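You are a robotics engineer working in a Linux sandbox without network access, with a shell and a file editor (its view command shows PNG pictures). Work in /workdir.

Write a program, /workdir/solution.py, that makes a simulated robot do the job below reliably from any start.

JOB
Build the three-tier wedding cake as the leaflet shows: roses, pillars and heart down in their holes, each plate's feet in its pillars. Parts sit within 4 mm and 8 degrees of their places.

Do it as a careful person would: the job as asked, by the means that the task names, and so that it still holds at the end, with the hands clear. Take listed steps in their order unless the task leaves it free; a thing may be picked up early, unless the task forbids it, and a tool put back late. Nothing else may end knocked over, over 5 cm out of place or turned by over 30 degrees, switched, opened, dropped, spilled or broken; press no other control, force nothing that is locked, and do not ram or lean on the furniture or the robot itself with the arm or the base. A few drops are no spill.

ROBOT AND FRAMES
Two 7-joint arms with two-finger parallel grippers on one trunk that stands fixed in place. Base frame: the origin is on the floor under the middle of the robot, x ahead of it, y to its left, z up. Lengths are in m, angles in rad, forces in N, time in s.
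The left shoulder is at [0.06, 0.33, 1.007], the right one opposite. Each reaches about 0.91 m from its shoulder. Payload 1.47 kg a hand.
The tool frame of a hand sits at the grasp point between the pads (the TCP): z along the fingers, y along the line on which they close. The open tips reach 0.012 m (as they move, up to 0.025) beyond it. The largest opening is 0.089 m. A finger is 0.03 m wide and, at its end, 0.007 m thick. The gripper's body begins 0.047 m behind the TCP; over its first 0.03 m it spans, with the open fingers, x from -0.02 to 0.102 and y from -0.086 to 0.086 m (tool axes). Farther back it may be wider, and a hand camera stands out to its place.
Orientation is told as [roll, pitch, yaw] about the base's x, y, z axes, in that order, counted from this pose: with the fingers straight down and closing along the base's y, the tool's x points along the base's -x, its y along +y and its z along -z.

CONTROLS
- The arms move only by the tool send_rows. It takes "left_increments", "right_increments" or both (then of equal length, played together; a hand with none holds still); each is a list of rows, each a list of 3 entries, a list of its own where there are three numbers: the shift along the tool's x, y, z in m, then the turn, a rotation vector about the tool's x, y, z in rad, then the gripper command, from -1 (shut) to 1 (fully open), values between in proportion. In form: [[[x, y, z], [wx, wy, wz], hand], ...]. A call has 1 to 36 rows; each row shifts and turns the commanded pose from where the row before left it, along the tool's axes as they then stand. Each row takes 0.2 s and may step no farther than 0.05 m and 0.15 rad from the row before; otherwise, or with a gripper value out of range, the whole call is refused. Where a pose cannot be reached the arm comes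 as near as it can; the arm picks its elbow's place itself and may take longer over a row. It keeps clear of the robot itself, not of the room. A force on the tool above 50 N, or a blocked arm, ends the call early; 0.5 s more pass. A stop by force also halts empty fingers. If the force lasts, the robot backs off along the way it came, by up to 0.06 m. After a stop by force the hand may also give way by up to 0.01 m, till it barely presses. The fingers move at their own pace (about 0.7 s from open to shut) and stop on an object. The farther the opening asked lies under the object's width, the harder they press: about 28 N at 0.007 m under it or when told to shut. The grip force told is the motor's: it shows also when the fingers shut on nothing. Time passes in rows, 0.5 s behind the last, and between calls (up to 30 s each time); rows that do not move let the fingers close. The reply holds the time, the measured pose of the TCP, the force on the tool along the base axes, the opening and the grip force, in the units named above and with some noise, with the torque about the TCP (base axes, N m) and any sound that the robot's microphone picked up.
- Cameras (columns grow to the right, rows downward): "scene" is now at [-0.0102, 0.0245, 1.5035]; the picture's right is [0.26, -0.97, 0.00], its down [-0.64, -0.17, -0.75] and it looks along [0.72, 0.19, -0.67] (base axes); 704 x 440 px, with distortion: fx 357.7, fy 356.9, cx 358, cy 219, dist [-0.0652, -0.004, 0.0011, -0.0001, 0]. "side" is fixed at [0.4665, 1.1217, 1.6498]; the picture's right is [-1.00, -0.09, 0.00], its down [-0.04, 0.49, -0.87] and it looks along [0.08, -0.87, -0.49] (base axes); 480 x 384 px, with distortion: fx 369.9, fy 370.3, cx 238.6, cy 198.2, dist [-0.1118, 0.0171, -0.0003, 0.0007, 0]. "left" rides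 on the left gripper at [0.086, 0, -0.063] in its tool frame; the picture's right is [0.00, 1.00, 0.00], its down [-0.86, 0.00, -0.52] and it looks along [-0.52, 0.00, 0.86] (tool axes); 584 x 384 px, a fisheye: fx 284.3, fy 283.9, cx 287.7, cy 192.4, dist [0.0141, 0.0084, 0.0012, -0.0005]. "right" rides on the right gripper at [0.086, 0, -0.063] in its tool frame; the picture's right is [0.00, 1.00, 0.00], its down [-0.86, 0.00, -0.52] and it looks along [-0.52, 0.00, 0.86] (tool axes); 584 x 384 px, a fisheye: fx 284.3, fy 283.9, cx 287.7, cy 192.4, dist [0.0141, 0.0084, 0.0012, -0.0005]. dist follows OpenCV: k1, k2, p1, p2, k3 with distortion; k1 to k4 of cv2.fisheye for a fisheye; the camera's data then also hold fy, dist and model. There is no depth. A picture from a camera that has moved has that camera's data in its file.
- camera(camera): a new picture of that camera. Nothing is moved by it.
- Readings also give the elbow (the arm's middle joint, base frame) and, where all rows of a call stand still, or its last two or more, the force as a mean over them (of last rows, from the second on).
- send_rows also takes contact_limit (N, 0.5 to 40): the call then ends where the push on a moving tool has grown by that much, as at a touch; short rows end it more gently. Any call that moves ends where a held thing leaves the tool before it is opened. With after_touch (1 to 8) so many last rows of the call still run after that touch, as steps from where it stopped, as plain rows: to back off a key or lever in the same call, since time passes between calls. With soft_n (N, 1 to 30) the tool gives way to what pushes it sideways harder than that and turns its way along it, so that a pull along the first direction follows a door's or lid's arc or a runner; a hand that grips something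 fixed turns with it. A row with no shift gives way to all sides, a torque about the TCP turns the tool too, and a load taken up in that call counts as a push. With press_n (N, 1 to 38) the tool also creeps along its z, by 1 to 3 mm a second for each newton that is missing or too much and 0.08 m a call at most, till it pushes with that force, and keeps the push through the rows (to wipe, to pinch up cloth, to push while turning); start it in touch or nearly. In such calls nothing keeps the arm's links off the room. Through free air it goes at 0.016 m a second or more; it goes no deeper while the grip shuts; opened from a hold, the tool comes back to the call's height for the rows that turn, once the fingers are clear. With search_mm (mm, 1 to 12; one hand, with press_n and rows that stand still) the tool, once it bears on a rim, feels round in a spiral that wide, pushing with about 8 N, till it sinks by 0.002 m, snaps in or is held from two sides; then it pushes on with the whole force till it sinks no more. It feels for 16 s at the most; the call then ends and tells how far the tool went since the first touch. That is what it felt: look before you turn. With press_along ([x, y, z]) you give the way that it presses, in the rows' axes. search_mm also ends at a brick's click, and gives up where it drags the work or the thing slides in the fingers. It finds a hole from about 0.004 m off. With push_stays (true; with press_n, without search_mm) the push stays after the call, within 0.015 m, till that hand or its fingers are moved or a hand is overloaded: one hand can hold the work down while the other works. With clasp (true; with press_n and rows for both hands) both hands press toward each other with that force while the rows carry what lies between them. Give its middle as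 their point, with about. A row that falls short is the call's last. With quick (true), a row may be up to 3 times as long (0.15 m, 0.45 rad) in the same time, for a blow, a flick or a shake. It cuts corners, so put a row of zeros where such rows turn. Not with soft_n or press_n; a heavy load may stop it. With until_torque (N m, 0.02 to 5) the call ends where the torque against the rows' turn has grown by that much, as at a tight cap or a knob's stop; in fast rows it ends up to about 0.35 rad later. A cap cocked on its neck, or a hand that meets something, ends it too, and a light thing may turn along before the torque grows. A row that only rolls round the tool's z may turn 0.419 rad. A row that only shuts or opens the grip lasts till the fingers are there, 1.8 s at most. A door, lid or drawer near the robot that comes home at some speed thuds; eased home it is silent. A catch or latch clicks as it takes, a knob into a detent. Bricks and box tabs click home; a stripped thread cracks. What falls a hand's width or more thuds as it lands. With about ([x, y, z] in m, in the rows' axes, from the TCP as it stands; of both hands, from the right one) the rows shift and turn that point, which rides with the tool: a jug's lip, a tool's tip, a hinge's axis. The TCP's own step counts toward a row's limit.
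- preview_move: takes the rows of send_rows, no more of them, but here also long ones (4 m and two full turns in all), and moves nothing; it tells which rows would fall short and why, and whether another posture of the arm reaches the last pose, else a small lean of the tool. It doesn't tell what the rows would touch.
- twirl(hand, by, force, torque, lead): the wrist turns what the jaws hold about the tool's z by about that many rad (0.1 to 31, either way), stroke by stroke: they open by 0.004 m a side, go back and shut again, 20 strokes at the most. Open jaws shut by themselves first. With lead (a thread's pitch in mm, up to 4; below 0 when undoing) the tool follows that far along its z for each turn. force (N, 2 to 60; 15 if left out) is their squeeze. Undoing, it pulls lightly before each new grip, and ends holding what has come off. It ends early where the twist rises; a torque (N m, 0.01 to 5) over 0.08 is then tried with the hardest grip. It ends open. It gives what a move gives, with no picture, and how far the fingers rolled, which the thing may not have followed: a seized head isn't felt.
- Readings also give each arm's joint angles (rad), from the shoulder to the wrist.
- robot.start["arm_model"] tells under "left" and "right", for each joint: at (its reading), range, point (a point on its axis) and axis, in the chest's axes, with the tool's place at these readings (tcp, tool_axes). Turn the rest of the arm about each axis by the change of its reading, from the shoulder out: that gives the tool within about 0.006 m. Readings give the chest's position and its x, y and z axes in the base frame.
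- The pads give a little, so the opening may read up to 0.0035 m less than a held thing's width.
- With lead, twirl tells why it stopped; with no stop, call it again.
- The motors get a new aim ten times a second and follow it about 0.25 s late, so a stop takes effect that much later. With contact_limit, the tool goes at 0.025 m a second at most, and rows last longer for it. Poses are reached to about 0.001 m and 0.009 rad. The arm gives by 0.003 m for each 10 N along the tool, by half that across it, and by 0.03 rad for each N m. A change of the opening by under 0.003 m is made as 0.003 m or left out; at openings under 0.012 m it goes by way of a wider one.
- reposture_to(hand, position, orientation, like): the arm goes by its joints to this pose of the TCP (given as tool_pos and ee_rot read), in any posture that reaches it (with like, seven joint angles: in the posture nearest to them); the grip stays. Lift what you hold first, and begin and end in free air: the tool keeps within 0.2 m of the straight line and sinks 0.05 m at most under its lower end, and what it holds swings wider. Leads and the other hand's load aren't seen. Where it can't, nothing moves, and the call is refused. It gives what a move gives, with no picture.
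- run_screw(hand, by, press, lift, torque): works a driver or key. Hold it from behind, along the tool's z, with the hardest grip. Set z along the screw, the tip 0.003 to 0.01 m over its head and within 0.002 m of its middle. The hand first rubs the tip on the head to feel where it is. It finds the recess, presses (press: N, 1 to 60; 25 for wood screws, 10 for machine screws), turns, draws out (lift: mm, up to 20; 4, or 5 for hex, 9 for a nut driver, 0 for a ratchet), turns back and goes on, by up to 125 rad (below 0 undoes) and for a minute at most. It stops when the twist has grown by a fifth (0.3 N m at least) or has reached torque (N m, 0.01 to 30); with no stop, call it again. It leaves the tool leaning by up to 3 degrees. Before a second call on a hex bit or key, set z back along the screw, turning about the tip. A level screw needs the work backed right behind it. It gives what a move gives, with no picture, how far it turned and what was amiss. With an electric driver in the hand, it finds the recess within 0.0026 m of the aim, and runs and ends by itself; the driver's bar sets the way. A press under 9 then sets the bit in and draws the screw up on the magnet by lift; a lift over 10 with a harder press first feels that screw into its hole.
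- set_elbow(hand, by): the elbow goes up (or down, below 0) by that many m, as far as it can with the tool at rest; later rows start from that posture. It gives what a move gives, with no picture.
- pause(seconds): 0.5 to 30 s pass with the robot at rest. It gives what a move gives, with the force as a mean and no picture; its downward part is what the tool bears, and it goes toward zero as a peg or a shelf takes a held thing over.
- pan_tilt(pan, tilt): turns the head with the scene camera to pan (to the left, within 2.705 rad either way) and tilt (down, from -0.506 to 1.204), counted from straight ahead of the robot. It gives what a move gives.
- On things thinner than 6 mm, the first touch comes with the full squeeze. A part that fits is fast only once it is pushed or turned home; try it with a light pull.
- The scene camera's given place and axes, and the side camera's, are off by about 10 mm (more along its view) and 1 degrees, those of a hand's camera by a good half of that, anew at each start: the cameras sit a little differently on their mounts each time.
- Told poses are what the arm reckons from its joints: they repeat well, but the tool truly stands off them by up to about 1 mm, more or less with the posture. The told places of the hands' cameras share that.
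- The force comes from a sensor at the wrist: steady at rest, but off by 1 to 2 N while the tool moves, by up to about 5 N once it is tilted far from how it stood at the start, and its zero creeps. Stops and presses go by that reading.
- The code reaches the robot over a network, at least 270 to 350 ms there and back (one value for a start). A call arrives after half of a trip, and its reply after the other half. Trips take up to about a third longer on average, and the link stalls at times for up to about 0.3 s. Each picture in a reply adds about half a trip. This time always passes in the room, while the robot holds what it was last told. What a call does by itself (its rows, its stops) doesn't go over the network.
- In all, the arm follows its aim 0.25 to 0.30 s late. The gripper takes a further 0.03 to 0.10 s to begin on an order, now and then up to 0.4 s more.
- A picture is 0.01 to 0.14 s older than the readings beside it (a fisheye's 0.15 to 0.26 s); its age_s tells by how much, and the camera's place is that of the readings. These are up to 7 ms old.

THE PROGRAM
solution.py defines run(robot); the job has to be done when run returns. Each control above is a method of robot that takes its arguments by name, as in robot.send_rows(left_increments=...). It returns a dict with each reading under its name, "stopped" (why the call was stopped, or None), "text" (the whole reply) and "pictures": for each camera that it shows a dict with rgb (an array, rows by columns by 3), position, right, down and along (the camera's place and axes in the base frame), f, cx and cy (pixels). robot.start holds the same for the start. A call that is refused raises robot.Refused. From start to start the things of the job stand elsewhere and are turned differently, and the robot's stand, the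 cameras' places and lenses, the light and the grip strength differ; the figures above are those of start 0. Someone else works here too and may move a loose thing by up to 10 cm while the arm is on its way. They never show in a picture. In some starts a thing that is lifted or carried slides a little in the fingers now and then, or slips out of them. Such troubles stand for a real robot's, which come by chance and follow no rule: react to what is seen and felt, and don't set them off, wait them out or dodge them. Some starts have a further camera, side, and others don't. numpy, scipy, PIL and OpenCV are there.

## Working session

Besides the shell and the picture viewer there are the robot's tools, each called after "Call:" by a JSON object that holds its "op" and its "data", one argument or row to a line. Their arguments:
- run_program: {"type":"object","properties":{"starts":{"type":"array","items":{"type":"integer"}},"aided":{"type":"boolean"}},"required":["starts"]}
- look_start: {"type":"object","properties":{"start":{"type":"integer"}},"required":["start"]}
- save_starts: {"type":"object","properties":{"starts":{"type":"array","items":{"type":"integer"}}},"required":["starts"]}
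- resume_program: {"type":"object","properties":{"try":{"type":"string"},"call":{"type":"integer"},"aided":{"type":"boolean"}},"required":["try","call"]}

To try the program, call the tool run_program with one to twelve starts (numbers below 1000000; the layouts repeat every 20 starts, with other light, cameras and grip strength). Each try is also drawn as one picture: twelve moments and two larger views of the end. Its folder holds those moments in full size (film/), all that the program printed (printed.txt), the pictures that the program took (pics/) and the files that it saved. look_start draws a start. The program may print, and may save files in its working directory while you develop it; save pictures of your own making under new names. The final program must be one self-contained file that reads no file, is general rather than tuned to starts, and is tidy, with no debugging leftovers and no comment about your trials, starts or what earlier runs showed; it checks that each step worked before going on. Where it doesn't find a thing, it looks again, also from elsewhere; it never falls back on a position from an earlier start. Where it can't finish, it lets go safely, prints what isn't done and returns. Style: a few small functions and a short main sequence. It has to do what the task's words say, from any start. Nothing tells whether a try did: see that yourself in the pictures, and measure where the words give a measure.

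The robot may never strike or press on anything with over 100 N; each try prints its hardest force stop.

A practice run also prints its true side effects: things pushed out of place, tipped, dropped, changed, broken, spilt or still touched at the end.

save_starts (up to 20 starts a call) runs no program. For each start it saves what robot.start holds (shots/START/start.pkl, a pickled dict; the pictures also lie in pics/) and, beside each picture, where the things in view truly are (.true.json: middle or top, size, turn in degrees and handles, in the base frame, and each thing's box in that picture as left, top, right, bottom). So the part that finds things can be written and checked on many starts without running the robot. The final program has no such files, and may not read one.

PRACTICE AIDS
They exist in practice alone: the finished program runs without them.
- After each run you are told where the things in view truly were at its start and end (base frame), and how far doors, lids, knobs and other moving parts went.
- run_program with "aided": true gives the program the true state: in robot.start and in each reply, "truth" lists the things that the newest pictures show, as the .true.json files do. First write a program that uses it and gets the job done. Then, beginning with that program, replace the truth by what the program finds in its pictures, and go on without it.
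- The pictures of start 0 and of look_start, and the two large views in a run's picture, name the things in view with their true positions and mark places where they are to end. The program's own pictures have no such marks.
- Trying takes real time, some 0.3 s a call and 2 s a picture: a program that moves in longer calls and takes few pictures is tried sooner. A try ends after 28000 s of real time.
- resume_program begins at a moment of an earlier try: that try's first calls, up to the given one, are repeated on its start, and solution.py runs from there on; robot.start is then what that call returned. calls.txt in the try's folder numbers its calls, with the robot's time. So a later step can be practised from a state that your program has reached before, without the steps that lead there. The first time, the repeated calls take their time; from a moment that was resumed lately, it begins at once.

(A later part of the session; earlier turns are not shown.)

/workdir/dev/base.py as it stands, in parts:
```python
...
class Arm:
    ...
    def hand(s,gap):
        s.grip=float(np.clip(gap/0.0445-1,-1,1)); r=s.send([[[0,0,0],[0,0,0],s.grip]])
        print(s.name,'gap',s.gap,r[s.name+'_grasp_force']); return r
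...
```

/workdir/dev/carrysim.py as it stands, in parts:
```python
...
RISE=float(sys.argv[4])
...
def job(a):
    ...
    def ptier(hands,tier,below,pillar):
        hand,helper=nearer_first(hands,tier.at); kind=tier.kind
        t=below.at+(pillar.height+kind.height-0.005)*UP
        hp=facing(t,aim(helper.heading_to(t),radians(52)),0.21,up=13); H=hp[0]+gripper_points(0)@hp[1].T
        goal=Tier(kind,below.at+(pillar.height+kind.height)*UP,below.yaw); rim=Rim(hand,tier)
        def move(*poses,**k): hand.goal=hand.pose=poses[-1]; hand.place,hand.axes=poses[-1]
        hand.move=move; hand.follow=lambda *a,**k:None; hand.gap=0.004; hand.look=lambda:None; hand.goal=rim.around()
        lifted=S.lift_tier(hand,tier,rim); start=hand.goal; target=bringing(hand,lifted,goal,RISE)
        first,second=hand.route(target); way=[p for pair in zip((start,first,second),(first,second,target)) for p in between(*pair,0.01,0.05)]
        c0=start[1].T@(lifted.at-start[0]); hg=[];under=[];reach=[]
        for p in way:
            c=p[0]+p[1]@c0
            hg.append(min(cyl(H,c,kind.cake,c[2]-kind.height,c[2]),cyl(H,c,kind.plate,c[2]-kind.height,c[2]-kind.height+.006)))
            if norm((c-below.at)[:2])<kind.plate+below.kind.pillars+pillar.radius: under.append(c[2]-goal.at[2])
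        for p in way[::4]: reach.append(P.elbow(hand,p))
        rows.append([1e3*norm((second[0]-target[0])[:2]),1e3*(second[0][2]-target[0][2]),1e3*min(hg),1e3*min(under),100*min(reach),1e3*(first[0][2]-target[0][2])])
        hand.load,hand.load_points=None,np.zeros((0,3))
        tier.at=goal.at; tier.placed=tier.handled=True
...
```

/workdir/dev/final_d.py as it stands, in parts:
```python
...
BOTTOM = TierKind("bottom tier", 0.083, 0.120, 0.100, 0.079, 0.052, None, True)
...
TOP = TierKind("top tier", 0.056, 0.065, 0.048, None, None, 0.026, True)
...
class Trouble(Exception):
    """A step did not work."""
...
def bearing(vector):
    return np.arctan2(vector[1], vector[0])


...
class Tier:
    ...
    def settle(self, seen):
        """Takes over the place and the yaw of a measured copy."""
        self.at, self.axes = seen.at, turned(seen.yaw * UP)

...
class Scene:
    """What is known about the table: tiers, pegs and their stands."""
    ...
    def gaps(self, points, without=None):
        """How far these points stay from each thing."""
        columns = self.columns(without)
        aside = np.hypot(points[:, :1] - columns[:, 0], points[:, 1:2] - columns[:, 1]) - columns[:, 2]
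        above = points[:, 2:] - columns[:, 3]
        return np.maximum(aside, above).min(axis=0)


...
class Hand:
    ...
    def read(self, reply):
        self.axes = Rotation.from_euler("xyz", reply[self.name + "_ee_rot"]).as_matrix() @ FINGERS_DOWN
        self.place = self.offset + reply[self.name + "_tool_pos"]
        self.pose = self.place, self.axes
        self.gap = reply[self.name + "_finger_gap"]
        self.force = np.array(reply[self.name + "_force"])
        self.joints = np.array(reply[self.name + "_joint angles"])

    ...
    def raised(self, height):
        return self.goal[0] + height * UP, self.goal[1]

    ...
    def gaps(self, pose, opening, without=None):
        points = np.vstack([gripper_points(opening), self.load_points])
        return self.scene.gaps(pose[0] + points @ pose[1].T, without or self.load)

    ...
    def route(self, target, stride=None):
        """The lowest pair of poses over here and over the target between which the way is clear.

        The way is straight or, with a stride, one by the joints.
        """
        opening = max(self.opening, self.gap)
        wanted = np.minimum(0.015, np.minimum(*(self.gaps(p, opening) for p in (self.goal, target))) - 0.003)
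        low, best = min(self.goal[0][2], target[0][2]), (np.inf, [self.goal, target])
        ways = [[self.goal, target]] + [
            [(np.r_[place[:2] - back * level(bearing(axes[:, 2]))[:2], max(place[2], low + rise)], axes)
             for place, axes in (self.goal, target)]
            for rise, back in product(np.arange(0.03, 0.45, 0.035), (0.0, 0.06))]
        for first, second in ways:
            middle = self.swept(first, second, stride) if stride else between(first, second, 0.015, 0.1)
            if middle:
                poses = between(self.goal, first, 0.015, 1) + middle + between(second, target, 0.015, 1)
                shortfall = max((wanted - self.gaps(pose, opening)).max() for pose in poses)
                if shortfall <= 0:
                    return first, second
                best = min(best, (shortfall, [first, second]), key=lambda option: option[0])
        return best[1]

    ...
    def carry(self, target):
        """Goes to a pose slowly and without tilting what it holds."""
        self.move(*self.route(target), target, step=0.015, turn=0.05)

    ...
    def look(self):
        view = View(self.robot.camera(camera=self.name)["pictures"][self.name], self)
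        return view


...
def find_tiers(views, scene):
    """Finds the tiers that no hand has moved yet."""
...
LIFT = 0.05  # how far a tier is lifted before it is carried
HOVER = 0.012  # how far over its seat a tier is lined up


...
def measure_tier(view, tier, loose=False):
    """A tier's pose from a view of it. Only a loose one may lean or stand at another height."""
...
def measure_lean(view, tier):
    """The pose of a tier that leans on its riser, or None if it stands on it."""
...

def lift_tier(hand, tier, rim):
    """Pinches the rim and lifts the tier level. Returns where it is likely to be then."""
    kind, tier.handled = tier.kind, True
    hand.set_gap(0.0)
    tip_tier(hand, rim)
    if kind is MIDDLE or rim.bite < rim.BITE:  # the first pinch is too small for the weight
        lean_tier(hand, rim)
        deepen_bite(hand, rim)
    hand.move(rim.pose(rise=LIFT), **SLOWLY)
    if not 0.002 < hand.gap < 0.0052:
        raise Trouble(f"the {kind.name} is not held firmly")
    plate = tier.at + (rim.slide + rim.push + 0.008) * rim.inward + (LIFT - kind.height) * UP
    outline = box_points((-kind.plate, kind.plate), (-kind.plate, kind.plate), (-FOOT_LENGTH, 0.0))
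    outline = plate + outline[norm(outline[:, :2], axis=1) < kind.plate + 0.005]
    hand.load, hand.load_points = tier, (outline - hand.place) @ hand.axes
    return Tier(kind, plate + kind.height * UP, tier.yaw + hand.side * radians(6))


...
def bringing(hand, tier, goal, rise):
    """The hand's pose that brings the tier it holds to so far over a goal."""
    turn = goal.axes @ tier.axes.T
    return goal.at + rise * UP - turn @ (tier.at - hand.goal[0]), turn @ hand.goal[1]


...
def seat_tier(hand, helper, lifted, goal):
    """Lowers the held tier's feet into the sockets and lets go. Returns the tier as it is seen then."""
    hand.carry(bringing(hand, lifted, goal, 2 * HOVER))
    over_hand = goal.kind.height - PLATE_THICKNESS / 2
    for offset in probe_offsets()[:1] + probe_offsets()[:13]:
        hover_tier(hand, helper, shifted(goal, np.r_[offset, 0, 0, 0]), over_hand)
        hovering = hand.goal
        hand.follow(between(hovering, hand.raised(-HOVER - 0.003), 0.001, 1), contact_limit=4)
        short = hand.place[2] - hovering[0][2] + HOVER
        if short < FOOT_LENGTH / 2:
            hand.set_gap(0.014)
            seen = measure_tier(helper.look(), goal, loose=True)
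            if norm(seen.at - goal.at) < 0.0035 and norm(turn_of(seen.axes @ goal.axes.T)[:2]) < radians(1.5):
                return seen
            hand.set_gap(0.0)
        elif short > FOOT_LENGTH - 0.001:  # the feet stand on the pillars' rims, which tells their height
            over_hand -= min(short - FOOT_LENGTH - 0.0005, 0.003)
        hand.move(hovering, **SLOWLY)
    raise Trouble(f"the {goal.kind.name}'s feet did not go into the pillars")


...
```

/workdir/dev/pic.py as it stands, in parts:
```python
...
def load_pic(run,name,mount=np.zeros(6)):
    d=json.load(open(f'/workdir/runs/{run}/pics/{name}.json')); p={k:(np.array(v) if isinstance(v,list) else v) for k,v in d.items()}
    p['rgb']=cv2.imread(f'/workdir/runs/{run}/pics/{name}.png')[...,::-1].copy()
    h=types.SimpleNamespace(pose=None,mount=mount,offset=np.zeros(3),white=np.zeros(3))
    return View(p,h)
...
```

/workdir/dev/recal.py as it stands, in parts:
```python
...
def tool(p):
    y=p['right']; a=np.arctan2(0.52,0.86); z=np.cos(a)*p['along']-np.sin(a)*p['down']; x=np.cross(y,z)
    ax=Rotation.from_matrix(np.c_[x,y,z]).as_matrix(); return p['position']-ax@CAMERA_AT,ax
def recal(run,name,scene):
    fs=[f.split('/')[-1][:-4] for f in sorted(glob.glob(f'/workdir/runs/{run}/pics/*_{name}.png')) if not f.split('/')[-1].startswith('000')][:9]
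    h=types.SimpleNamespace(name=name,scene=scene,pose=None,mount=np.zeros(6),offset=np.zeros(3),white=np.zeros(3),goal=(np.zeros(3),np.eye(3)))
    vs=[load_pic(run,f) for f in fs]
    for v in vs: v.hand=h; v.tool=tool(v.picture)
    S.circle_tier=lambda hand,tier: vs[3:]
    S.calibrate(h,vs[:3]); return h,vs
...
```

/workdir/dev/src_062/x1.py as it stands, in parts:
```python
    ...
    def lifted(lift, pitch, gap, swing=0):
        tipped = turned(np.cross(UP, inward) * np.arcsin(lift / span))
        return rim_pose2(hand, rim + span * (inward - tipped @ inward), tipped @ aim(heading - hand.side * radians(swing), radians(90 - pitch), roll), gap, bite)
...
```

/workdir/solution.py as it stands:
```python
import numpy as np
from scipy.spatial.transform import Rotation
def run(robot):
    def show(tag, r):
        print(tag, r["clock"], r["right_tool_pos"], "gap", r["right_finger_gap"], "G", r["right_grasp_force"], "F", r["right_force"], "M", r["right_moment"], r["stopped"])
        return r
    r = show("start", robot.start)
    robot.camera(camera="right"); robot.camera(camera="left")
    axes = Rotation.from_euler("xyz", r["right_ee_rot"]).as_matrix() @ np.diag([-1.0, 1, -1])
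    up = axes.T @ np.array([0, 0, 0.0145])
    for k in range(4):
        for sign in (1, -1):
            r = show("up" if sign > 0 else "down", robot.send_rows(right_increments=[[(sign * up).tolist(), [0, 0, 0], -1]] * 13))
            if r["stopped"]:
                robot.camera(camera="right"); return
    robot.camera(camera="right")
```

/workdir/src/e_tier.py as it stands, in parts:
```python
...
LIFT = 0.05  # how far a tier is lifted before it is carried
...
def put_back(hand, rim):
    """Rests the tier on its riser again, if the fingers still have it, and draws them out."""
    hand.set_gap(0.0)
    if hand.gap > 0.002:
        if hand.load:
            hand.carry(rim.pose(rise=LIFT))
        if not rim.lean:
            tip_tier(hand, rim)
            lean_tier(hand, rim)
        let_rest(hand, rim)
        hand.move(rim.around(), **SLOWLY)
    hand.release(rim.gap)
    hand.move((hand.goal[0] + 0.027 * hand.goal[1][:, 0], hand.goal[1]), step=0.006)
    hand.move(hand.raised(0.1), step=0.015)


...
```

View /workdir/dev/m.png

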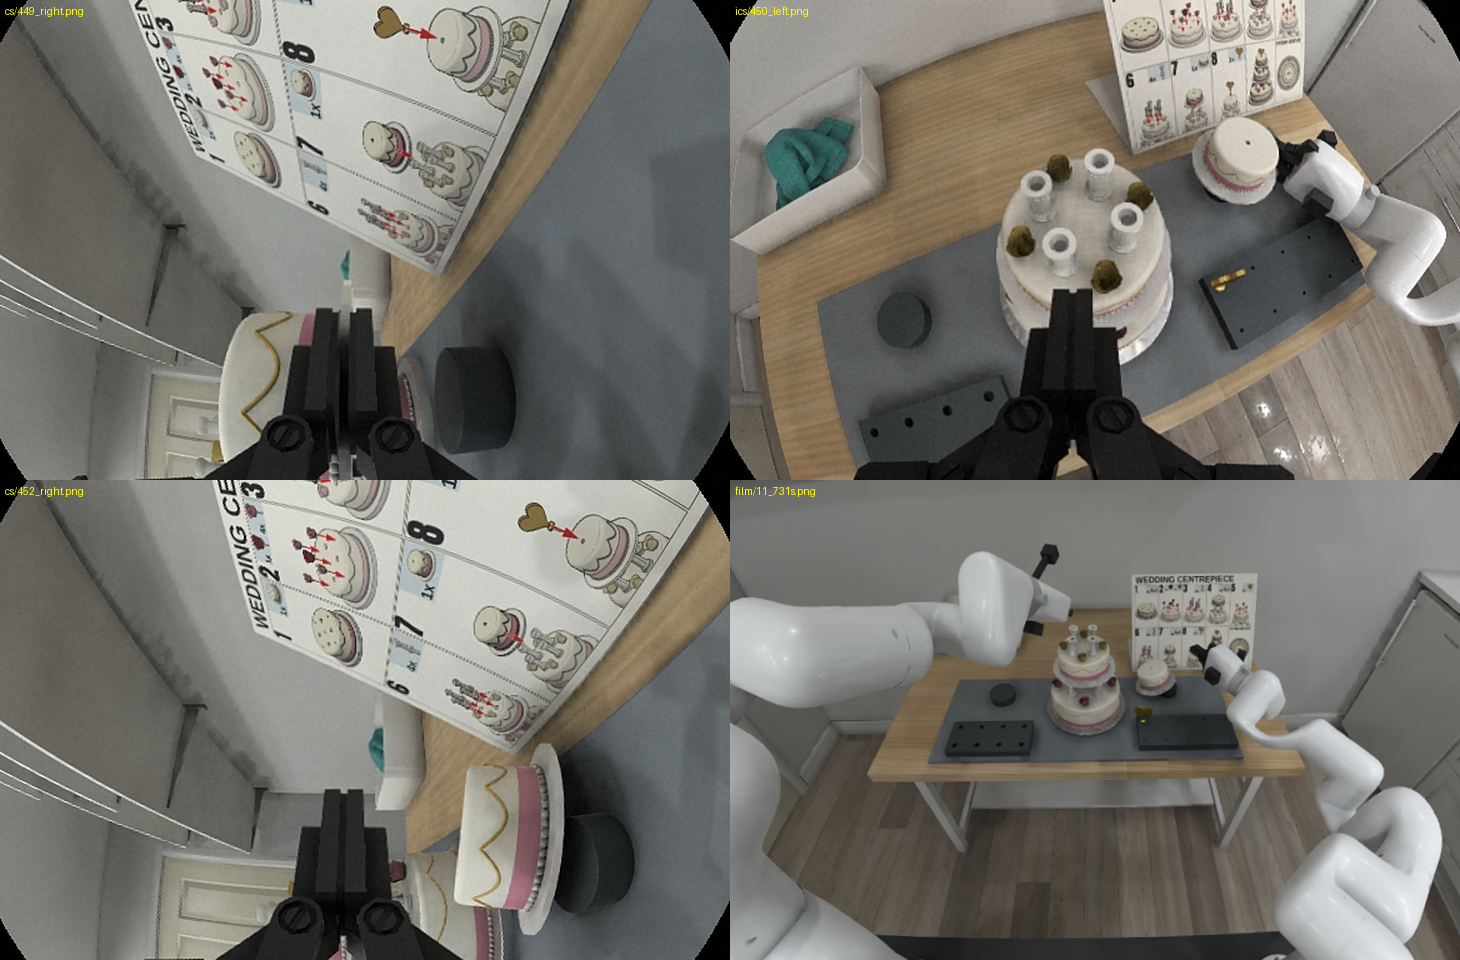

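```bash
cd /workdir; ls runs/068_start264805/pics/*.png | tail -48 | xargs -n1 basename | tr '\n' ' '; sed -n 396,425p runs/068_start264805/calls.txt | tr '\n' ';'; sed -n 70,135p src/e_tier.py | cut -c1-200; cat dev/recal.py | cut -c1-200
```

```text
399_left.png 406_left.png 411_left.png 416_left.png 423_left.png 428_left.png 437_left.png 438_right.png 467_left.png 470_left.png 473_left.png 478_right.png 481_right.png 484_right.png 492_left.png 493_right.png 506_left.png 509_left.png 512_left.png 518_right.png 521_right.png 524_right.png 531_left.png 532_right.png 546_left.png 549_left.png 552_left.png 557_right.png 560_right.png 563_right.png 570_left.png 571_right.png 585_left.png 588_left.png 591_left.png 596_right.png 599_right.png 602_right.png 609_left.png 610_right.png 624_left.png 627_left.png 630_left.png 635_right.png 638_right.png 641_right.png 649_left.png 650_right.png 396 725.0 s send_rows;397 727.5 s send_rows;398 729.7 s send_rows;399 731.1 s send_rows;400 733.0 s send_rows;401 735.3 s send_rows;402 736.5 s send_rows;403 738.2 s send_rows;404 740.2 s reposture_to;405 741.3 s send_rows;406 742.5 s send_rows;407 744.2 s send_rows;408 745.8 s reposture_to;409 747.3 s reposture_to;410 749.7 s reposture_to;411 750.8 s send_rows;412 752.0 s send_rows;413 753.5 s send_rows;414 755.6 s reposture_to;415 756.7 s send_rows;416 757.0 s camera;417 759.6 s reposture_to;418 760.6 s send_rows;419 760.9 s camera;420 763.0 s reposture_to;421 764.1 s send_rows;422 764.4 s camera;423 766.5 s reposture_to;424 767.6 s send_rows;425 769.8 s reposture_to;        raise Trouble(f"the {pillar.name}s are not where they should be")
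    return below.at + shift


def slid_off(tier, downhill, lean):
    """A copy of a tier that has slid this way till it rests on its riser's edge and the mat."""
    kind, turn = tier.kind, np.cross(UP, downhill) * lean
    edge = kind.riser * downhill - kind.height * UP
    top = (RISER_HEIGHT / np.sin(lean) - kind.plate) * downhill + kind.height * UP
    return shifted(tier, np.r_[edge + turned(turn) @ top, turn])


def measure_lean(view, tier):
    """The pose of a tier that leans on its riser, or None if it stands on it."""
    poses = [slid_off(tier, level(radians(angle)), radians(lean))
             for angle, lean in product(range(0, 360, 3), np.arange(11, 26, 0.5))]
    best = max([tier] + poses, key=lambda pose: outline_score(view, pose))
    log("lean", outline_score(view, best), outline_score(view, tier), best.at, np.degrees([np.arccos(best.axes[2, 2]), bearing(best.axes[:, 2])]))  # DEV
    if best is tier:
        return None
    sightings = sight_holes(view, best, 0.012)
    if not sightings:
        raise Trouble(f"the {tier.kind.name} is not at its riser any more")
    return fit_tier(best, sightings, np.array([0.005, 0.005, 0.002, 0.03, 0.03, 0.2]))


def choose_rim(hand, tier):
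    """Looks at a waiting tier. Returns where to take it, and the hand's pose for that."""
    view = hand.look()
    leaning = tier.handled and measure_lean(view, tier)
    if not leaning:
        tier.settle(measure_tier(view, tier))
        rim = Rim(hand, tier)
        return rim, rim.around()
    options, tilt = [], leaning.axes @ turned(-leaning.yaw * UP)
    for heading, steep, bite in product(radians((32, 38, 44, 50)), radians((4, 10, 16, 22, 28)), (0.016, 0.012)):
        rim = Rim(hand, tier, heading, steep, bite)
        place, axes = rim.around()
        entry = leaning.at + tilt @ (place - tier.at - 0.002 * rim.inward), tilt @ axes
        gaps = hand.gaps(entry, rim.gap, tier)
        if gaps[0] > 0.002 and gaps.min() > -0.004 and hand.arm.posture(*entry) is not None:
            options.append((min(gaps.min(), 0.002) + bite / 2 - 0.01 * (heading + steep), rim, entry))
    if not options:
        raise Trouble(f"the {tier.kind.name} lies too low for the fingers")
    log("leaning", leaning.at, np.degrees([np.arccos(leaning.axes[2, 2]), bearing(leaning.axes[:, 2]), leaning.yaw]), [(np.degrees([o[1].heading, o[1].steep]).round().tolist(), o[1].bite, round(float(
    return max(options, key=lambda option: option[0])[1:]


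def reach_rim(hand, rim, entry):
    """Brings the fingers over and under the rim."""
    place, axes = entry
    outside = place + 0.027 * axes[:, 0]
    hand.set_gap(rim.gap)
    hand.travel((outside + 0.1 * UP, axes))
    hand.move((outside, axes), step=0.015)
    hand.move(entry, step=0.003)
    hand.look()  # DEV


def tip_tier(hand, rim):
    """Tips the pinched tier up on its riser's far edge."""
    hand.move(rim.pose(np.arcsin(0.026 / rim.span)), **SLOWLY)
    if hand.gap < 0.002:
        raise Trouble(f"the {rim.kind.name}'s rim was not gripped")


import sys,glob,types,numpy as np
sys.path.insert(0,'/workdir/dev'); sys.path.insert(0,'/workdir')
import solution as S
from pic import *
np.set_printoptions(precision=2,suppress=True,linewidth=200)
def tool(p):
    y=p['right']; a=np.arctan2(0.52,0.86); z=np.cos(a)*p['along']-np.sin(a)*p['down']; x=np.cross(y,z)
    ax=Rotation.from_matrix(np.c_[x,y,z]).as_matrix(); return p['position']-ax@CAMERA_AT,ax
def recal(run,name,scene):
    fs=[f.split('/')[-1][:-4] for f in sorted(glob.glob(f'/workdir/runs/{run}/pics/*_{name}.png')) if not f.split('/')[-1].startswith('000')][:9]
    h=types.SimpleNamespace(name=name,scene=scene,pose=None,mount=np.zeros(6),offset=np.zeros(3),white=np.zeros(3),goal=(np.zeros(3),np.eye(3)))
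    vs=[load_pic(run,f) for f in fs]
    for v in vs: v.hand=h; v.tool=tool(v.picture)
    S.circle_tier=lambda hand,tier: vs[3:]
    S.calibrate(h,vs[:3]); return h,vs
if __name__=='__main__':
    for r in sys.argv[1:]:
      for d in sorted(glob.glob('/workdir/runs/'+r+'*')):
        run=d.split('/')[-1]; sc=Scene(); out=run
        for n in('left','right'):
            h,vs=recal(run,n,sc); out+=' | %s %s'%((h.mount[:3]*1e3).round(1),np.degrees(h.mount[3:]).round(1))
        print(out,'off',(h.offset*1e3).round(1),(sc.tiers[BOTTOM].at*1e3).round(1))
```

```bash
cd /workdir; python -c "
from PIL import Image, ImageDraw
fs=['481_right','484_right','493_right','492_left']
out=Image.new('RGB',(1460,960))
for i,f in enumerate(fs):
    im=Image.open('runs/068_start264805/pics/%s.png'%f).convert('RGB').resize((730,480),Image.LANCZOS)
    ImageDraw.Draw(im).text((5,5),f,fill='yellow')
    out.paste(im,((i%2)*730,(i//2)*480))
out.save('dev/m.png')
"; cp dev/final_d.py solution.py; cat > dev/drop1.py <<'E'
import sys; sys.path.insert(0,'/workdir/dev')
from recal import *
run='068_start264805'; sc=Scene(); L,lv=recal(run,'left',sc); R,rv=recal(run,'right',sc)
def V(f):
    v=load_pic(run,f); v.hand=R if 'right' in f else L; v.tool=tool(v.picture); return v
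find_tiers(lv[:3]+rv[:3],sc); t=sc.tiers[TOP]; t.settle(measure_tier(V('438_right'),t)); print('riser',t.at*1e3,'bottom',sc.tiers[BOTTOM].at*1e3)
l=measure_lean(V('493_right'),t); print((l.at-t.at)*1e3,np.degrees([np.arccos(l.axes[2,2]),bearing(l.axes[:,2]),l.yaw]), 'plate', (l.at-l.axes[:,2]*TOP.height-np.r_[t.at[:2],sc.mat])*1e3)
E
python dev/drop1.py
```

```text
riser [ 837.84 -225.41  819.81] bottom [778.83  35.29 821.81]
[-23.7   92.97 -13.09] [ 11.5  105.     0.96] plate [-20.81  82.19  13.04]
```

View /workdir/dev/m.png

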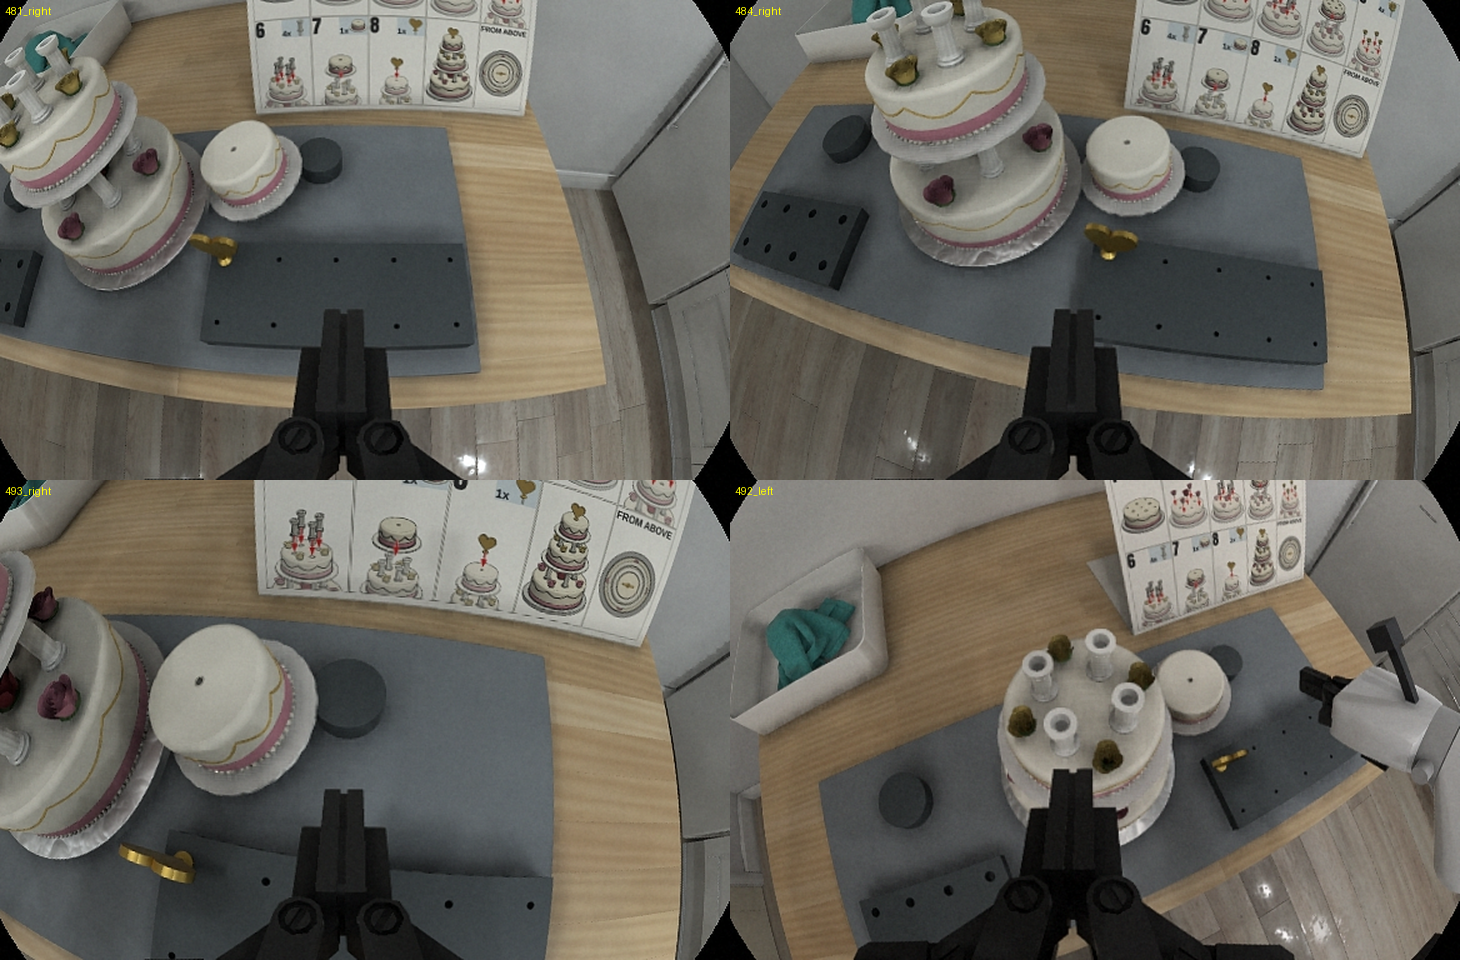

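```bash
cd /workdir; cp -r src dev/src_087; python - <<'E'
import re
p='src/b_hand.py'; s=open(p).read()
old="""        opening = max(self.opening, self.gap)
        wanted = np.minimum(0.015, np.minimum(*(self.gaps(p, opening) for p in (self.goal, target))) - 0.003)
"""
new="""        opening = max(self.opening, self.gap)
        room = 0.035 if isinstance(self.load, Tier) else 0.015  # a tier may sag in the fingers
        wanted = np.minimum(room, np.minimum(*(self.gaps(p, opening) for p in (self.goal, target))) - 0.003)
"""
assert old in s; s=s.replace(old,new)
old="product(np.arange(0.03, 0.45, 0.035), (0.0, 0.06))]"
assert old in s; s=s.replace(old,"product(np.arange(0.03, 0.45, 0.035), (0.0, 0.06) if stride else (0.0,))]")
open(p,'w').write(s)
p='src/e_tier.py'; s=open(p).read()
old="""HOVER = 0.012  # how far over its seat a tier is lined up
"""
new="""ARRIVAL = 0.045  # how far over its seat a tier is brought
HOVER = 0.012  # how far over its seat a tier is lined up
"""
assert old in s; s=s.replace(old,new)
old="""def lift_tier(hand, tier, rim):
"""
new="""def check_hold(hand, kind):
    \"\"\"A plate that sags spreads the fingers, and one that is lost lets them shut.\"\"\"
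    if not 0.002 < hand.gap < 0.0052:
        hand.look()  # DEV
        raise Trouble(f"the {kind.name} is not held firmly")


def lift_tier(hand, tier, rim):
"""
s=s.replace(old,new)
old="""    if not 0.002 < hand.gap < 0.0052:
        hand.look()  # DEV
        raise Trouble(f"the {kind.name} is not held firmly")
    plate ="""
assert old in s; s=s.replace(old,"""    check_hold(hand, kind)
    plate =""")
old="""    hand.carry(bringing(hand, lifted, goal, 2 * HOVER))
"""
new="""    arrival = bringing(hand, lifted, goal, ARRIVAL)
    for pose in (hand.route(arrival)[0], arrival):
        hand.carry(pose)
        check_hold(hand, goal.kind)
"""
assert old in s; s=s.replace(old,new)
open(p,'w').write(s)
E
./mk.sh final; cp solution.py dev/try_e.py; python dev/carrysim.py dev/try_e.py 2 1 0.045; diff dev/final_d.py solution.py
```

```text
1322 solution.py
middle back used 0 of 40
  back                     [0. 0. 0. 0. 0.]
  arrives above target     [16. 16. 16. 16. 16.]
  helper gap               [24. 24. 24. 24. 24.]
  plate over pillar tops   [45. 45. 45. 45. 45.]
  elbow                    [ 86. 109. 123. 134. 139.]
  first above target       [16. 16. 16. 16. 16.]
top back used 0 of 40
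  back                     [0. 0. 0. 0. 0.]
  arrives above target     [15. 15. 15. 15. 15.]
  helper gap               [44. 44. 44. 44. 44.]
  plate over pillar tops   [45. 45. 45. 45. 45.]
  elbow                    [121. 130. 142. 152. 164.]
  first above target       [15. 15. 15. 15. 15.]
341c341,342
<         wanted = np.minimum(0.015, np.minimum(*(self.gaps(p, opening) for p in (self.goal, target))) - 0.003)
---
>         room = 0.035 if isinstance(self.load, Tier) else 0.015  # a tier may sag in the fingers
>         wanted = np.minimum(room, np.minimum(*(self.gaps(p, opening) for p in (self.goal, target))) - 0.003)
346c347
<             for rise, back in product(np.arange(0.03, 0.45, 0.035), (0.0, 0.06))]
---
>             for rise, back in product(np.arange(0.03, 0.45, 0.035), (0.0, 0.06) if stride else (0.0,))]
1010a1012
> ARRIVAL = 0.045  # how far over its seat a tier is brought
1168a1171,1176
> def check_hold(hand, kind):
>     """A plate that sags spreads the fingers, and one that is lost lets them shut."""
>     if not 0.002 < hand.gap < 0.0052:
>         raise Trouble(f"the {kind.name} is not held firmly")
> 
> 
1178,1179c1186
<     if not 0.002 < hand.gap < 0.0052:
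<         raise Trouble(f"the {kind.name} is not held firmly")
---
>     check_hold(hand, kind)
1222c1229,1232
<     hand.carry(bringing(hand, lifted, goal, 2 * HOVER))
---
>     arrival = bringing(hand, lifted, goal, ARRIVAL)
>     for pose in (hand.route(arrival)[0], arrival):
>         hand.carry(pose)
>         check_hold(hand, goal.kind)
```

```bash
cd /workdir; python - <<'E'
p='src/e_tier.py'; s=open(p).read()
old="""    for pose in (hand.route(arrival)[0], arrival):
"""
new="""    for pose in (hand.raised(arrival[0][2] - hand.goal[0][2]), arrival):
"""
assert old in s; s=s.replace(old,new)
old="""        if hand.load:
            hand.carry(rim.pose(rise=LIFT))
"""
new="""        if hand.load:
            hand.carry(hand.raised(ARRIVAL - HOVER))
            hand.carry(rim.pose(rise=LIFT))
"""
assert old in s; s=s.replace(old,new)
open(p,'w').write(s)
p='dev/carrysim.py'; s=open(p).read()
s=s.replace("lifted=S.lift_tier(hand,tier,rim); start=hand.goal; target=bringing(hand,lifted,goal,RISE)\n","lifted=S.lift_tier(hand,tier,rim); target=bringing(hand,lifted,goal,RISE); up=hand.raised(target[0][2]-hand.goal[0][2]); r=hand.route(up); assert r[0] is hand.goal and r[1] is up; lifted.at=lifted.at+(up[0]-hand.goal[0]); start=hand.goal=up\n")
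open(p,'w').write(s)
E
./mk.sh final; cp solution.py dev/try_e.py; python dev/carrysim.py dev/try_e.py 2 1 0.045
cat > src/x23.py <<'E'
_hover, _failed = hover_tier, set()
def hover_tier(hand, helper, goal, over_hand):
    _hover(hand, helper, goal, over_hand)
    if goal.kind not in _failed:
        _failed.add(goal.kind); raise Trouble("practice: put back the " + goal.kind.name)
E
./mk.sh x23.py
```

```text
1323 solution.py
middle back used 0 of 40
  back                     [0. 0. 0. 0. 0.]
  arrives above target     [0. 0. 0. 0. 0.]
  helper gap               [28. 28. 28. 28. 28.]
  plate over pillar tops   [45. 45. 45. 45. 45.]
  elbow                    [106. 124. 136. 147. 152.]
  first above target       [0. 0. 0. 0. 0.]
top back used 0 of 40
  back                     [0. 0. 0. 0. 0.]
  arrives above target     [0. 0. 0. 0. 0.]
  helper gap               [47. 47. 47. 47. 47.]
  plate over pillar tops   [45. 45. 45. 45. 45.]
  elbow                    [136. 145. 156. 164. 173.]
  first above target       [0. 0. 0. 0. 0.]
1408 solution.py
```

Call:
{"op": "run_program", "data": {
  "starts": [186240,58321]
}}

```text
start 186240: the program ran to its end; ended at 716 s after 469 calls; force stops 0; side effects: none; picture: runs/088_start186240/film.png
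truly, at the start (base frame, m): bottom cake tier middle [0.777, 0.056, 0.779], turned -90.0 degrees; pink sugar rose middle [0.626, -0.348, 0.762], turned -90.0 degrees; pink sugar rose middle [0.626, -0.288, 0.762], turned -90.0 degrees; pink sugar rose middle [0.626, -0.228, 0.762], turned -90.0 degrees; pink sugar rose middle [0.627, -0.168, 0.762], turned -90.0 degrees; large red sugar rose middle [0.627, -0.108, 0.765], turned -90.0 degrees; long pillar middle [0.683, 0.232, 0.783], turned -90.0 degrees; long pillar middle [0.683, 0.294, 0.783], turned -90.0 degrees; long pillar middle [0.683, 0.356, 0.783], turned -90.0 degrees; long pillar middle [0.683, 0.418, 0.783], turned -90.0 degrees; middle cake tier middle [0.823, 0.321, 0.79], turned -90.0 degrees; small yellow sugar rose middle [0.696, -0.348, 0.76], turned -90.0 degrees; small yellow sugar rose middle [0.696, -0.288, 0.76], turned -90.0 degrees; small yellow sugar rose middle [0.696, -0.228, 0.76], turned -90.0 degrees; small yellow sugar rose middle [0.697, -0.168, 0.76], turned -90.0 degrees; short pillar middle [0.618, 0.232, 0.773], turned -90.0 degrees
truly, at the end (base frame, m): bottom cake tier middle [0.777, 0.056, 0.779], turned -90.0 degrees; pink sugar rose middle [0.699, 0.057, 0.822], turned -90.0 degrees; pink sugar rose middle [0.778, -0.022, 0.822], turned -91.0 degrees; pink sugar rose middle [0.778, 0.136, 0.822], turned -93.0 degrees; pink sugar rose middle [0.857, 0.057, 0.822], turned -93.0 degrees; large red sugar rose middle [0.778, 0.057, 0.825], turned -90.0 degrees; long pillar middle [0.814, 0.02, 0.843], turned -114.0 degrees; long pillar middle [0.815, 0.093, 0.843], turned -90.0 degrees; long pillar middle [0.74, 0.019, 0.843], turned -90.0 degrees; long pillar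 middle [0.741, 0.094, 0.843], turned -91.0 degrees; middle cake tier middle [0.891, 0.36, 0.781], turned -96.0 degrees; small yellow sugar rose middle [0.696, -0.348, 0.76], turned -90.0 degrees; small yellow sugar rose middle [0.696, -0.288, 0.76], turned -90.0 degrees; small yellow sugar rose middle [0.696, -0.228, 0.76], turned -90.0 degrees; small yellow sugar rose middle [0.697, -0.168, 0.76], turned -90.0 degrees; short pillar middle [0.618, 0.232, 0.773], turned -90.0 degrees
Trouble: the left arm did not arrive (stopped in row 10 (left hand): the held thing left the tool; the commanded pose is now the measured one)
Trouble: the middle tier lies too low for the fingers
Trouble: the middle tier lies too low for the fingers
Trouble: the middle tier lies too low for the fingers
Trouble: the middle tier lies too low for the fingers
Trouble: the middle tier lies too low for the fingers
Not in place: 4 x yellow rose, 1 x heart, 4 x short pillar, middle tier, top tier

start 58321: the program ran to its end; ended at 1073 s after 631 calls; force stops 0; side effects: none; picture: runs/088_start58321/film.png
truly, at the start (base frame, m): bottom cake tier middle [0.775, 0.032, 0.779], turned -91.0 degrees; pink sugar rose middle [0.619, -0.371, 0.762], turned -91.0 degrees; pink sugar rose middle [0.62, -0.311, 0.762], turned -91.0 degrees; pink sugar rose middle [0.621, -0.251, 0.762], turned -91.0 degrees; pink sugar rose middle [0.622, -0.191, 0.762], turned -91.0 degrees; large red sugar rose middle [0.623, -0.131, 0.765], turned -91.0 degrees; long pillar middle [0.682, 0.208, 0.783], turned -91.0 degrees; long pillar middle [0.683, 0.27, 0.783], turned -91.0 degrees; long pillar middle [0.684, 0.332, 0.783], turned -91.0 degrees; long pillar middle [0.684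, 0.394, 0.783], turned -91.0 degrees; middle cake tier middle [0.823, 0.296, 0.79], turned -91.0 degrees; small yellow sugar rose middle [0.689, -0.372, 0.76], turned -91.0 degrees; small yellow sugar rose middle [0.69, -0.312, 0.76], turned -91.0 degrees; small yellow sugar rose middle [0.691, -0.252, 0.76], turned -91.0 degrees; small yellow sugar rose middle [0.692, -0.192, 0.76], turned -91.0 degrees; short pillar middle [0.617, 0.209, 0.773], turned -91.0 degrees
truly, at the end (base frame, m): bottom cake tier middle [0.775, 0.032, 0.779], turned -91.0 degrees; pink sugar rose middle [0.696, 0.032, 0.822], turned -91.0 degrees; pink sugar rose middle [0.774, -0.047, 0.822], turned -92.0 degrees; pink sugar rose middle [0.776, 0.111, 0.822], turned -91.0 degrees; pink sugar rose middle [0.854, 0.031, 0.822], turned -92.0 degrees; large red sugar rose middle [0.775, 0.032, 0.825], turned -91.0 degrees; long pillar middle [0.811, -0.006, 0.843], turned -90.0 degrees; long pillar middle [0.812, 0.068, 0.843], turned -90.0 degrees; long pillar middle [0.738, -0.005, 0.843], turned -90.0 degrees; long pillar middle [0.739, 0.069, 0.843], turned -91.0 degrees; middle cake tier middle [0.775, 0.032, 0.913], turned -91.0 degrees; small yellow sugar rose middle [0.724, 0.033, 0.945], turned -91.0 degrees; small yellow sugar rose middle [0.775, -0.021, 0.945], turned -91.0 degrees; small yellow sugar rose middle [0.777, 0.084, 0.945], turned -90.0 degrees; short pillar middle [0.801, 0.006, 0.958], turned -91.0 degrees; short pillar middle [0.802, 0.057, 0.958], turned -91.0 degrees
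Trouble: practice: put back the middle tier
Trouble: practice: put back the top tier
The cake is built.
```

```bash
cd /workdir; awk '/^=== tier/{p=1} p' runs/088_start186240/log.txt | awk '{print} /TROUBLE/{exit}' | cut -c1-235; grep "^lean" runs/088_start186240/log.txt; echo; awk '/^=== tier mid/{p=1} /^=== peg/{p=0} p' runs/076_start186240/log.txt | grep -v picture | sed -n 14,40p | cut -c1-200
```

```text
=== tier middle tier
left rows 2 at [0.6843 0.0923 0.9266] err [-0.1913  0.4587  0.2018] q [ 1.3   0.7  -0.94  2.1   0.2  -0.26  0.52] F [ 0.4  1.7 -0.7] gap 0.0372 t 360.9 G 0.1 
left reposture [0.6438 0.3235 0.922 ] err [0.1205 0.1219 0.034 ] q [ 0.    0.22  0.    2.44  0.   -0.43 -0.  ] dq 0.01 gap 0.0372 t 363.4 
left rows 2 at [0.7043 0.3223 0.892 ] err [ 0.6243 -0.3999  0.034 ] q [ 0.01  0.44  0.    2.21  0.   -0.42 -0.  ] F [ 0.6  1.2 -0.1] gap 0.0372 t 364.6 G 0.1 
left rows 1 at [0.7038 0.3225 0.8918] err [-0.1878  0.     -0.183 ] q [ 0.01  0.44  0.    2.21  0.   -0.42 -0.  ] F [ 0.3  1.4 -0.3] gap 0.0 t 366.0 G 20.0 
right reposture [0.6723 0.0005 1.0114] err [0.2088 0.7321 0.4383] q [ 0.49  0.33  0.    1.95 -0.04 -0.05  0.04] dq 0.04 gap 0.0424 t 368.2 
right rows 1 at [ 0.6717 -0.0002  1.0108] err [-0.3912  0.0321 -0.1617] q [ 0.49  0.33  0.    1.96 -0.04 -0.05  0.04] F [0.1 0.4 0.4] gap 0.0424 t 369.3 G 0.0 
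right rows 1 at [ 0.6717 -0.0003  1.0108] err [-0.1956 -0.0839 -0.0808] q [ 0.49  0.33  0.    1.96 -0.04 -0.05  0.04] F [0.  0.2 0.1] gap 0.0 t 370.7 G 19.8 
   picture 55 right
sockets 0.8299 [-0.3  0.6 66. ]
   picture 56 left
measured middle tier [0.8232 0.3216 0.824 ] [ 0.      0.0001 -0.2058] 8 0.2014
left rows 1 at [0.7035 0.3227 0.8917] err [-0.4878  0.2    -0.283 ] q [ 0.01  0.44  0.    2.21  0.   -0.42 -0.  ] F [ 0.4  1.4 -0.3] gap 0.0269 t 373.1 G 0.1 
left rows 1 at [0.7032 0.3229 0.9013] err [-0.7878  0.4    -0.8173] q [ 0.01  0.42  0.    2.21  0.   -0.4  -0.  ] F [ 0.4  1.6 -0.6] gap 0.0269 t 374.2 G 0.0 
left reposture [0.7764 0.3791 0.903 ] err [0.5401 0.2201 0.8827] q [-0.64  0.68  0.68  1.8   0.43  0.   -0.18] dq 0.02 gap 0.0269 t 376.0 
left reposture [0.8473 0.4352 0.9015] err [-0.432  -0.0598 -0.6173] q [-0.56  0.95  0.52  1.24  0.75  0.48  0.05] dq 0.01 gap 0.0269 t 377.7 
left rows 1 at [0.8478 0.4355 0.8721] err [ 0.068   0.2402 -0.0173] q [-0.56  1.    0.54  1.23  0.76  0.45  0.  ] F [-0.2  1.1 -0.8] gap 0.0269 t 378.8 G 0.0 
left rows 7 at [0.8481 0.4349 0.7722] err [ 0.368  -0.3598  0.0827] q [-0.56  1.22  0.6   1.15  0.79  0.37 -0.17] F [0.  1.4 0. ] gap 0.0269 t 381.2 G 0.0 
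left rows 9 at [0.8339 0.4129 0.7721] err [ 0.4758  0.5375 -0.0173] q [-0.6   1.18  0.66  1.28  0.84  0.28 -0.24] F [ 0.3  1.9 -0.2] gap 0.0269 t 384.0 G 0.0 
   picture 57 left
left rows 1 at [0.8362 0.4133 0.7775] err [2.5379 0.6687 5.3913] q [-0.6   1.18  0.67  1.27  0.84  0.28 -0.24] F [2.6 2.1 4.2] gap 0.0084 t 385.9 G 27.7 
left rows 13 at [0.8281 0.4121 0.7937] err [ 0.1212 -0.3223 -0.4773] q [-0.96  1.57  1.23  1.34  0.93  0.27 -1.06] F [ 0.4  1.2 -2.3] gap 0.004 t 389.3 G 26.0 
left rows 6 at [0.8286 0.3909 0.7955] err [-0.5742 -0.4667  0.7201] q [-0.94  1.58  1.26  1.37  0.94  0.19 -1.13] F [ 0.6  1.8 -1.8] gap 0.004 t 391.3 G 26.0 
left rows 6 at [0.8302 0.3714 0.7928] err [-0.1243  0.2901 -1.0728] q [-0.92  1.6   1.3   1.38  0.95  0.13 -1.18] F [ 0.7  2.1 -2.6] gap 0.004 t 393.4 G 26.5 
left rows 1 at [0.8303 0.3712 0.7947] err [ 0.0378 -0.0549  1.3636] q [-0.92  1.6   1.3   1.39  0.95  0.13 -1.18] F [ 0.   1.7 -0.7] gap 0.012 t 394.6 G 0.1 
   picture 58 left
left rows 12 at [0.8339 0.3599 0.7909] err [0.8604 0.0368 0.8691] q [-0.78  1.41  1.    1.26  0.82  0.43 -0.8 ] F [ 0.   1.4 -0.3] gap 0.012 t 398.2 G 0.0 
   picture 59 left
left rows 1 at [0.8323 0.3609 0.7889] err [-0.5511 -0.1648  0.0212] q [-0.8   1.45  1.03  1.25  0.83  0.46 -0.84] F [-0.3  0.6 -0.7] gap 0.004 t 400.2 G 26.2 
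left rows 4 at [0.8327 0.3648 0.7981] err [0.0053 0.9801 0.5349] q [-0.83  1.5   1.07  1.22  0.85  0.55 -0.82] F [-0.1  1.9 -3.7] gap 0.004 t 401.9 G 25.9 
left rows 5 at [0.8332 0.3654 0.8154] err [ 0.5686  0.4642 -0.5734] q [-0.85  1.54  1.11  1.2   0.89  0.61 -0.78] F [-0.1  1.8 -4.2] gap 0.0044 t 403.7 G 26.3 
left rows 10 at [0.8332 0.365  0.9353] err [ 0.2843 -0.1679  0.4889] q [-0.92  1.31  1.17  1.35  0.95  0.54 -0.65] F [-0.1  1.6 -1.1] gap 0.0 t 406.4 G 22.9 stopped in row 10 (left hand): the held thing left the tool; the commanded pos
left rows 1 at [0.8332 0.3648 0.9354] err [ 0.  -0.2  0.1] q [-0.92  1.31  1.17  1.35  0.95  0.54 -0.65] F [ 0.1  1.7 -0.9] gap 0.012 t 407.6 G 0.1 
left rows 5 at [0.8517 0.3847 0.9355] err [-0.2219  0.2452  0.227 ] q [-0.85  1.33  1.11  1.2   0.89  0.62 -0.57] F [ 0.3  2.1 -0.7] gap 0.012 t 409.4 G 0.0 
left rows 7 at [0.8515 0.3841 1.0356] err [-0.311  -0.4774  0.2135] q [-0.86  1.15  1.13  1.22  0.91  0.61 -0.41] F [ 0.   2.  -0.5] gap 0.012 t 411.6 G 0.0 
TROUBLE the left arm did not arrive (stopped in row 10 (left hand): the held thing left the tool; the commanded pose is now the measured one)
lean 1.0025 -0.0478 [0.8916 0.361  0.8166] [13. 30.]
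lean 0.9658 -0.0354 [0.8916 0.361  0.8166] [13. 30.]
lean 0.9057 -0.0326 [0.8916 0.361  0.8166] [13. 30.]
lean 0.9448 -0.0469 [0.8916 0.361  0.8166] [13. 30.]
lean 0.9461 -0.0316 [0.8916 0.361  0.8166] [13. 30.]

left reposture [0.8478 0.4356 0.9007] err [-0.1384 -0.0438  0.0134] q [-0.56  0.95  0.52  1.24  0.75  0.48  0.04] dq 0.01 gap 0.0269 t 430.8 
left rows 1 at [0.848  0.4353 0.8705] err [ 0.0616 -0.3438 -0.1866] q [-0.56  1.01  0.54  1.24  0.76  0.44 -0.01] F [ 0.   1.2 -1.2] gap 0.0269 t 432.0 G 0.0 
left rows 7 at [0.8481 0.4351 0.771 ] err [ 0.1616 -0.5438  0.3134] q [-0.56  1.23  0.6   1.14  0.79  0.37 -0.17] F [ 0.1  1.1 -0.1] gap 0.0269 t 434.2 G 0.0 
left rows 9 at [0.834  0.4131 0.7712] err [0.3695 0.3535 0.5134] q [-0.59  1.18  0.65  1.27  0.83  0.28 -0.23] F [ 0.5  2.2 -0.5] gap 0.0269 t 436.8 G 0.0 
left rows 1 at [0.8363 0.4141 0.777 ] err [2.4847 1.1767 6.0567] q [-0.6   1.18  0.66  1.27  0.84  0.28 -0.24] F [1.6 2.7 4. ] gap 0.0084 t 438.7 G 28.0 
left rows 13 at [0.8278 0.4121 0.7927] err [-0.3851 -0.7064 -0.0466] q [-0.96  1.58  1.23  1.34  0.93  0.27 -1.08] F [-0.4  0.9 -1.6] gap 0.004 t 442.1 G 26.2 
left rows 6 at [0.8299 0.3913 0.7937] err [ 0.5195 -0.4507  0.3508] q [-0.94  1.58  1.27  1.37  0.94  0.19 -1.13] F [ 0.4  1.7 -0.8] gap 0.004 t 444.1 G 26.0 
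left rows 6 at [0.8306 0.3719 0.7926] err [0.0694 0.4061 0.1579] q [-0.92  1.61  1.31  1.38  0.95  0.12 -1.19] F [ 0.3  1.1 -2. ] gap 0.004 t 446.9 G 26.4 
left rows 1 at [0.8307 0.3721 0.7927] err [0.1347 0.403  0.179 ] q [-0.92  1.61  1.31  1.38  0.95  0.13 -1.19] F [ 0.4  1.5 -0.7] gap 0.012 t 448.3 G 0.0 
left rows 12 at [0.8327 0.3607 0.7879] err [-0.5459  0.4527 -0.7002] q [-0.78  1.41  1.    1.26  0.82  0.42 -0.8 ] F [-0.1  1.7 -0.1] gap 0.012 t 452.7 G 0.0 
left rows 1 at [0.8338 0.3606 0.7888] err [ 0.7425 -0.8488  1.3519] q [-0.79  1.45  1.02  1.23  0.82  0.48 -0.83] F [-0.3  0.3  2.5] gap 0.004 t 454.2 G 25.9 
left rows 4 at [0.8326 0.3641 0.7951] err [-0.301  -0.104  -1.0344] q [-0.82  1.5   1.06  1.21  0.85  0.55 -0.81] F [ 0.4  1.7 -3.2] gap 0.004 t 456.6 G 26.3 
left rows 5 at [0.8323 0.3651 0.8138] err [-0.5377 -0.2198 -0.7427] q [-0.85  1.54  1.1   1.2   0.89  0.62 -0.78] F [-0.3  1.9 -3.5] gap 0.004 t 458.4 G 26.3 
left rows 23 at [0.7948 0.1558 0.9115] err [ 0.4085  0.28   -0.801 ] q [-0.77  1.46  1.38  1.54  1.14  0.22 -1.03] F [-0.8  1.9 -3.3] gap 0.004 t 464.9 G 26.2 
measured middle tier [0.7764 0.0603 0.9667] [ 0.9691 -0.0794 -0.676 ] 8 0.0936
  held [-75.5  55.3  61.2]
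left rows 3 at [0.7952 0.1521 0.902 ] err [-0.1031  0.6396 -0.2834] q [-0.76  1.48  1.38  1.53  1.14  0.22 -1.04] F [-0.7  1.7 -3.3] gap 0.004 t 467.2 G 26.2 
measured middle tier [0.7771 0.0569 0.9579] [ 0.4372  0.1248 -0.6543] 8 0.1141
  held [-75.5  54.9  61.5]
left rows 1 at [0.795  0.1521 0.9023] err [-0.4917  0.6368  0.0319] q [-0.76  1.5   1.4   1.53  1.15  0.21 -1.07] F [-0.4  2.  -3.5] gap 0.004 t 468.9 G 26.1 
left rows 16 at [0.796  0.1511 0.8883] err [ 0.7542 -0.6816  1.016 ] q [-0.75  1.53  1.39  1.52  1.14  0.22 -1.08] F [-0.6  2.1 -3.2] gap 0.004 t 472.9 G 26.5 
tier down -1.984
left rows 1 at [0.796  0.1512 0.8883] err [ 0.7542 -0.5816  1.016 ] q [-0.75  1.53  1.39  1.52  1.14  0.22 -1.08] F [-0.2  1.6 -0.7] gap 0.0141 t 474.7 G 0.1 
measured middle tier [0.7785 0.0565 0.9454] [-0.0986 -0.0071 -0.1758] 8 0.1105
tier error [ 0.5354 -0.3679 -1.2631]
left rows 7 at [0.8044 0.2003 0.8877] err [ 0.0763 -0.6506  0.416 ] q [-0.8   1.46  1.3   1.5   1.07  0.34 -0.95] F [-0.7  1.7 -0.6] gap 0.0141 t 478.2 G 0.1 
measured middle tier [0.7785 0.0565 0.9455] [-0.0885  0.0479 -0.1692] 8 0.1245
```

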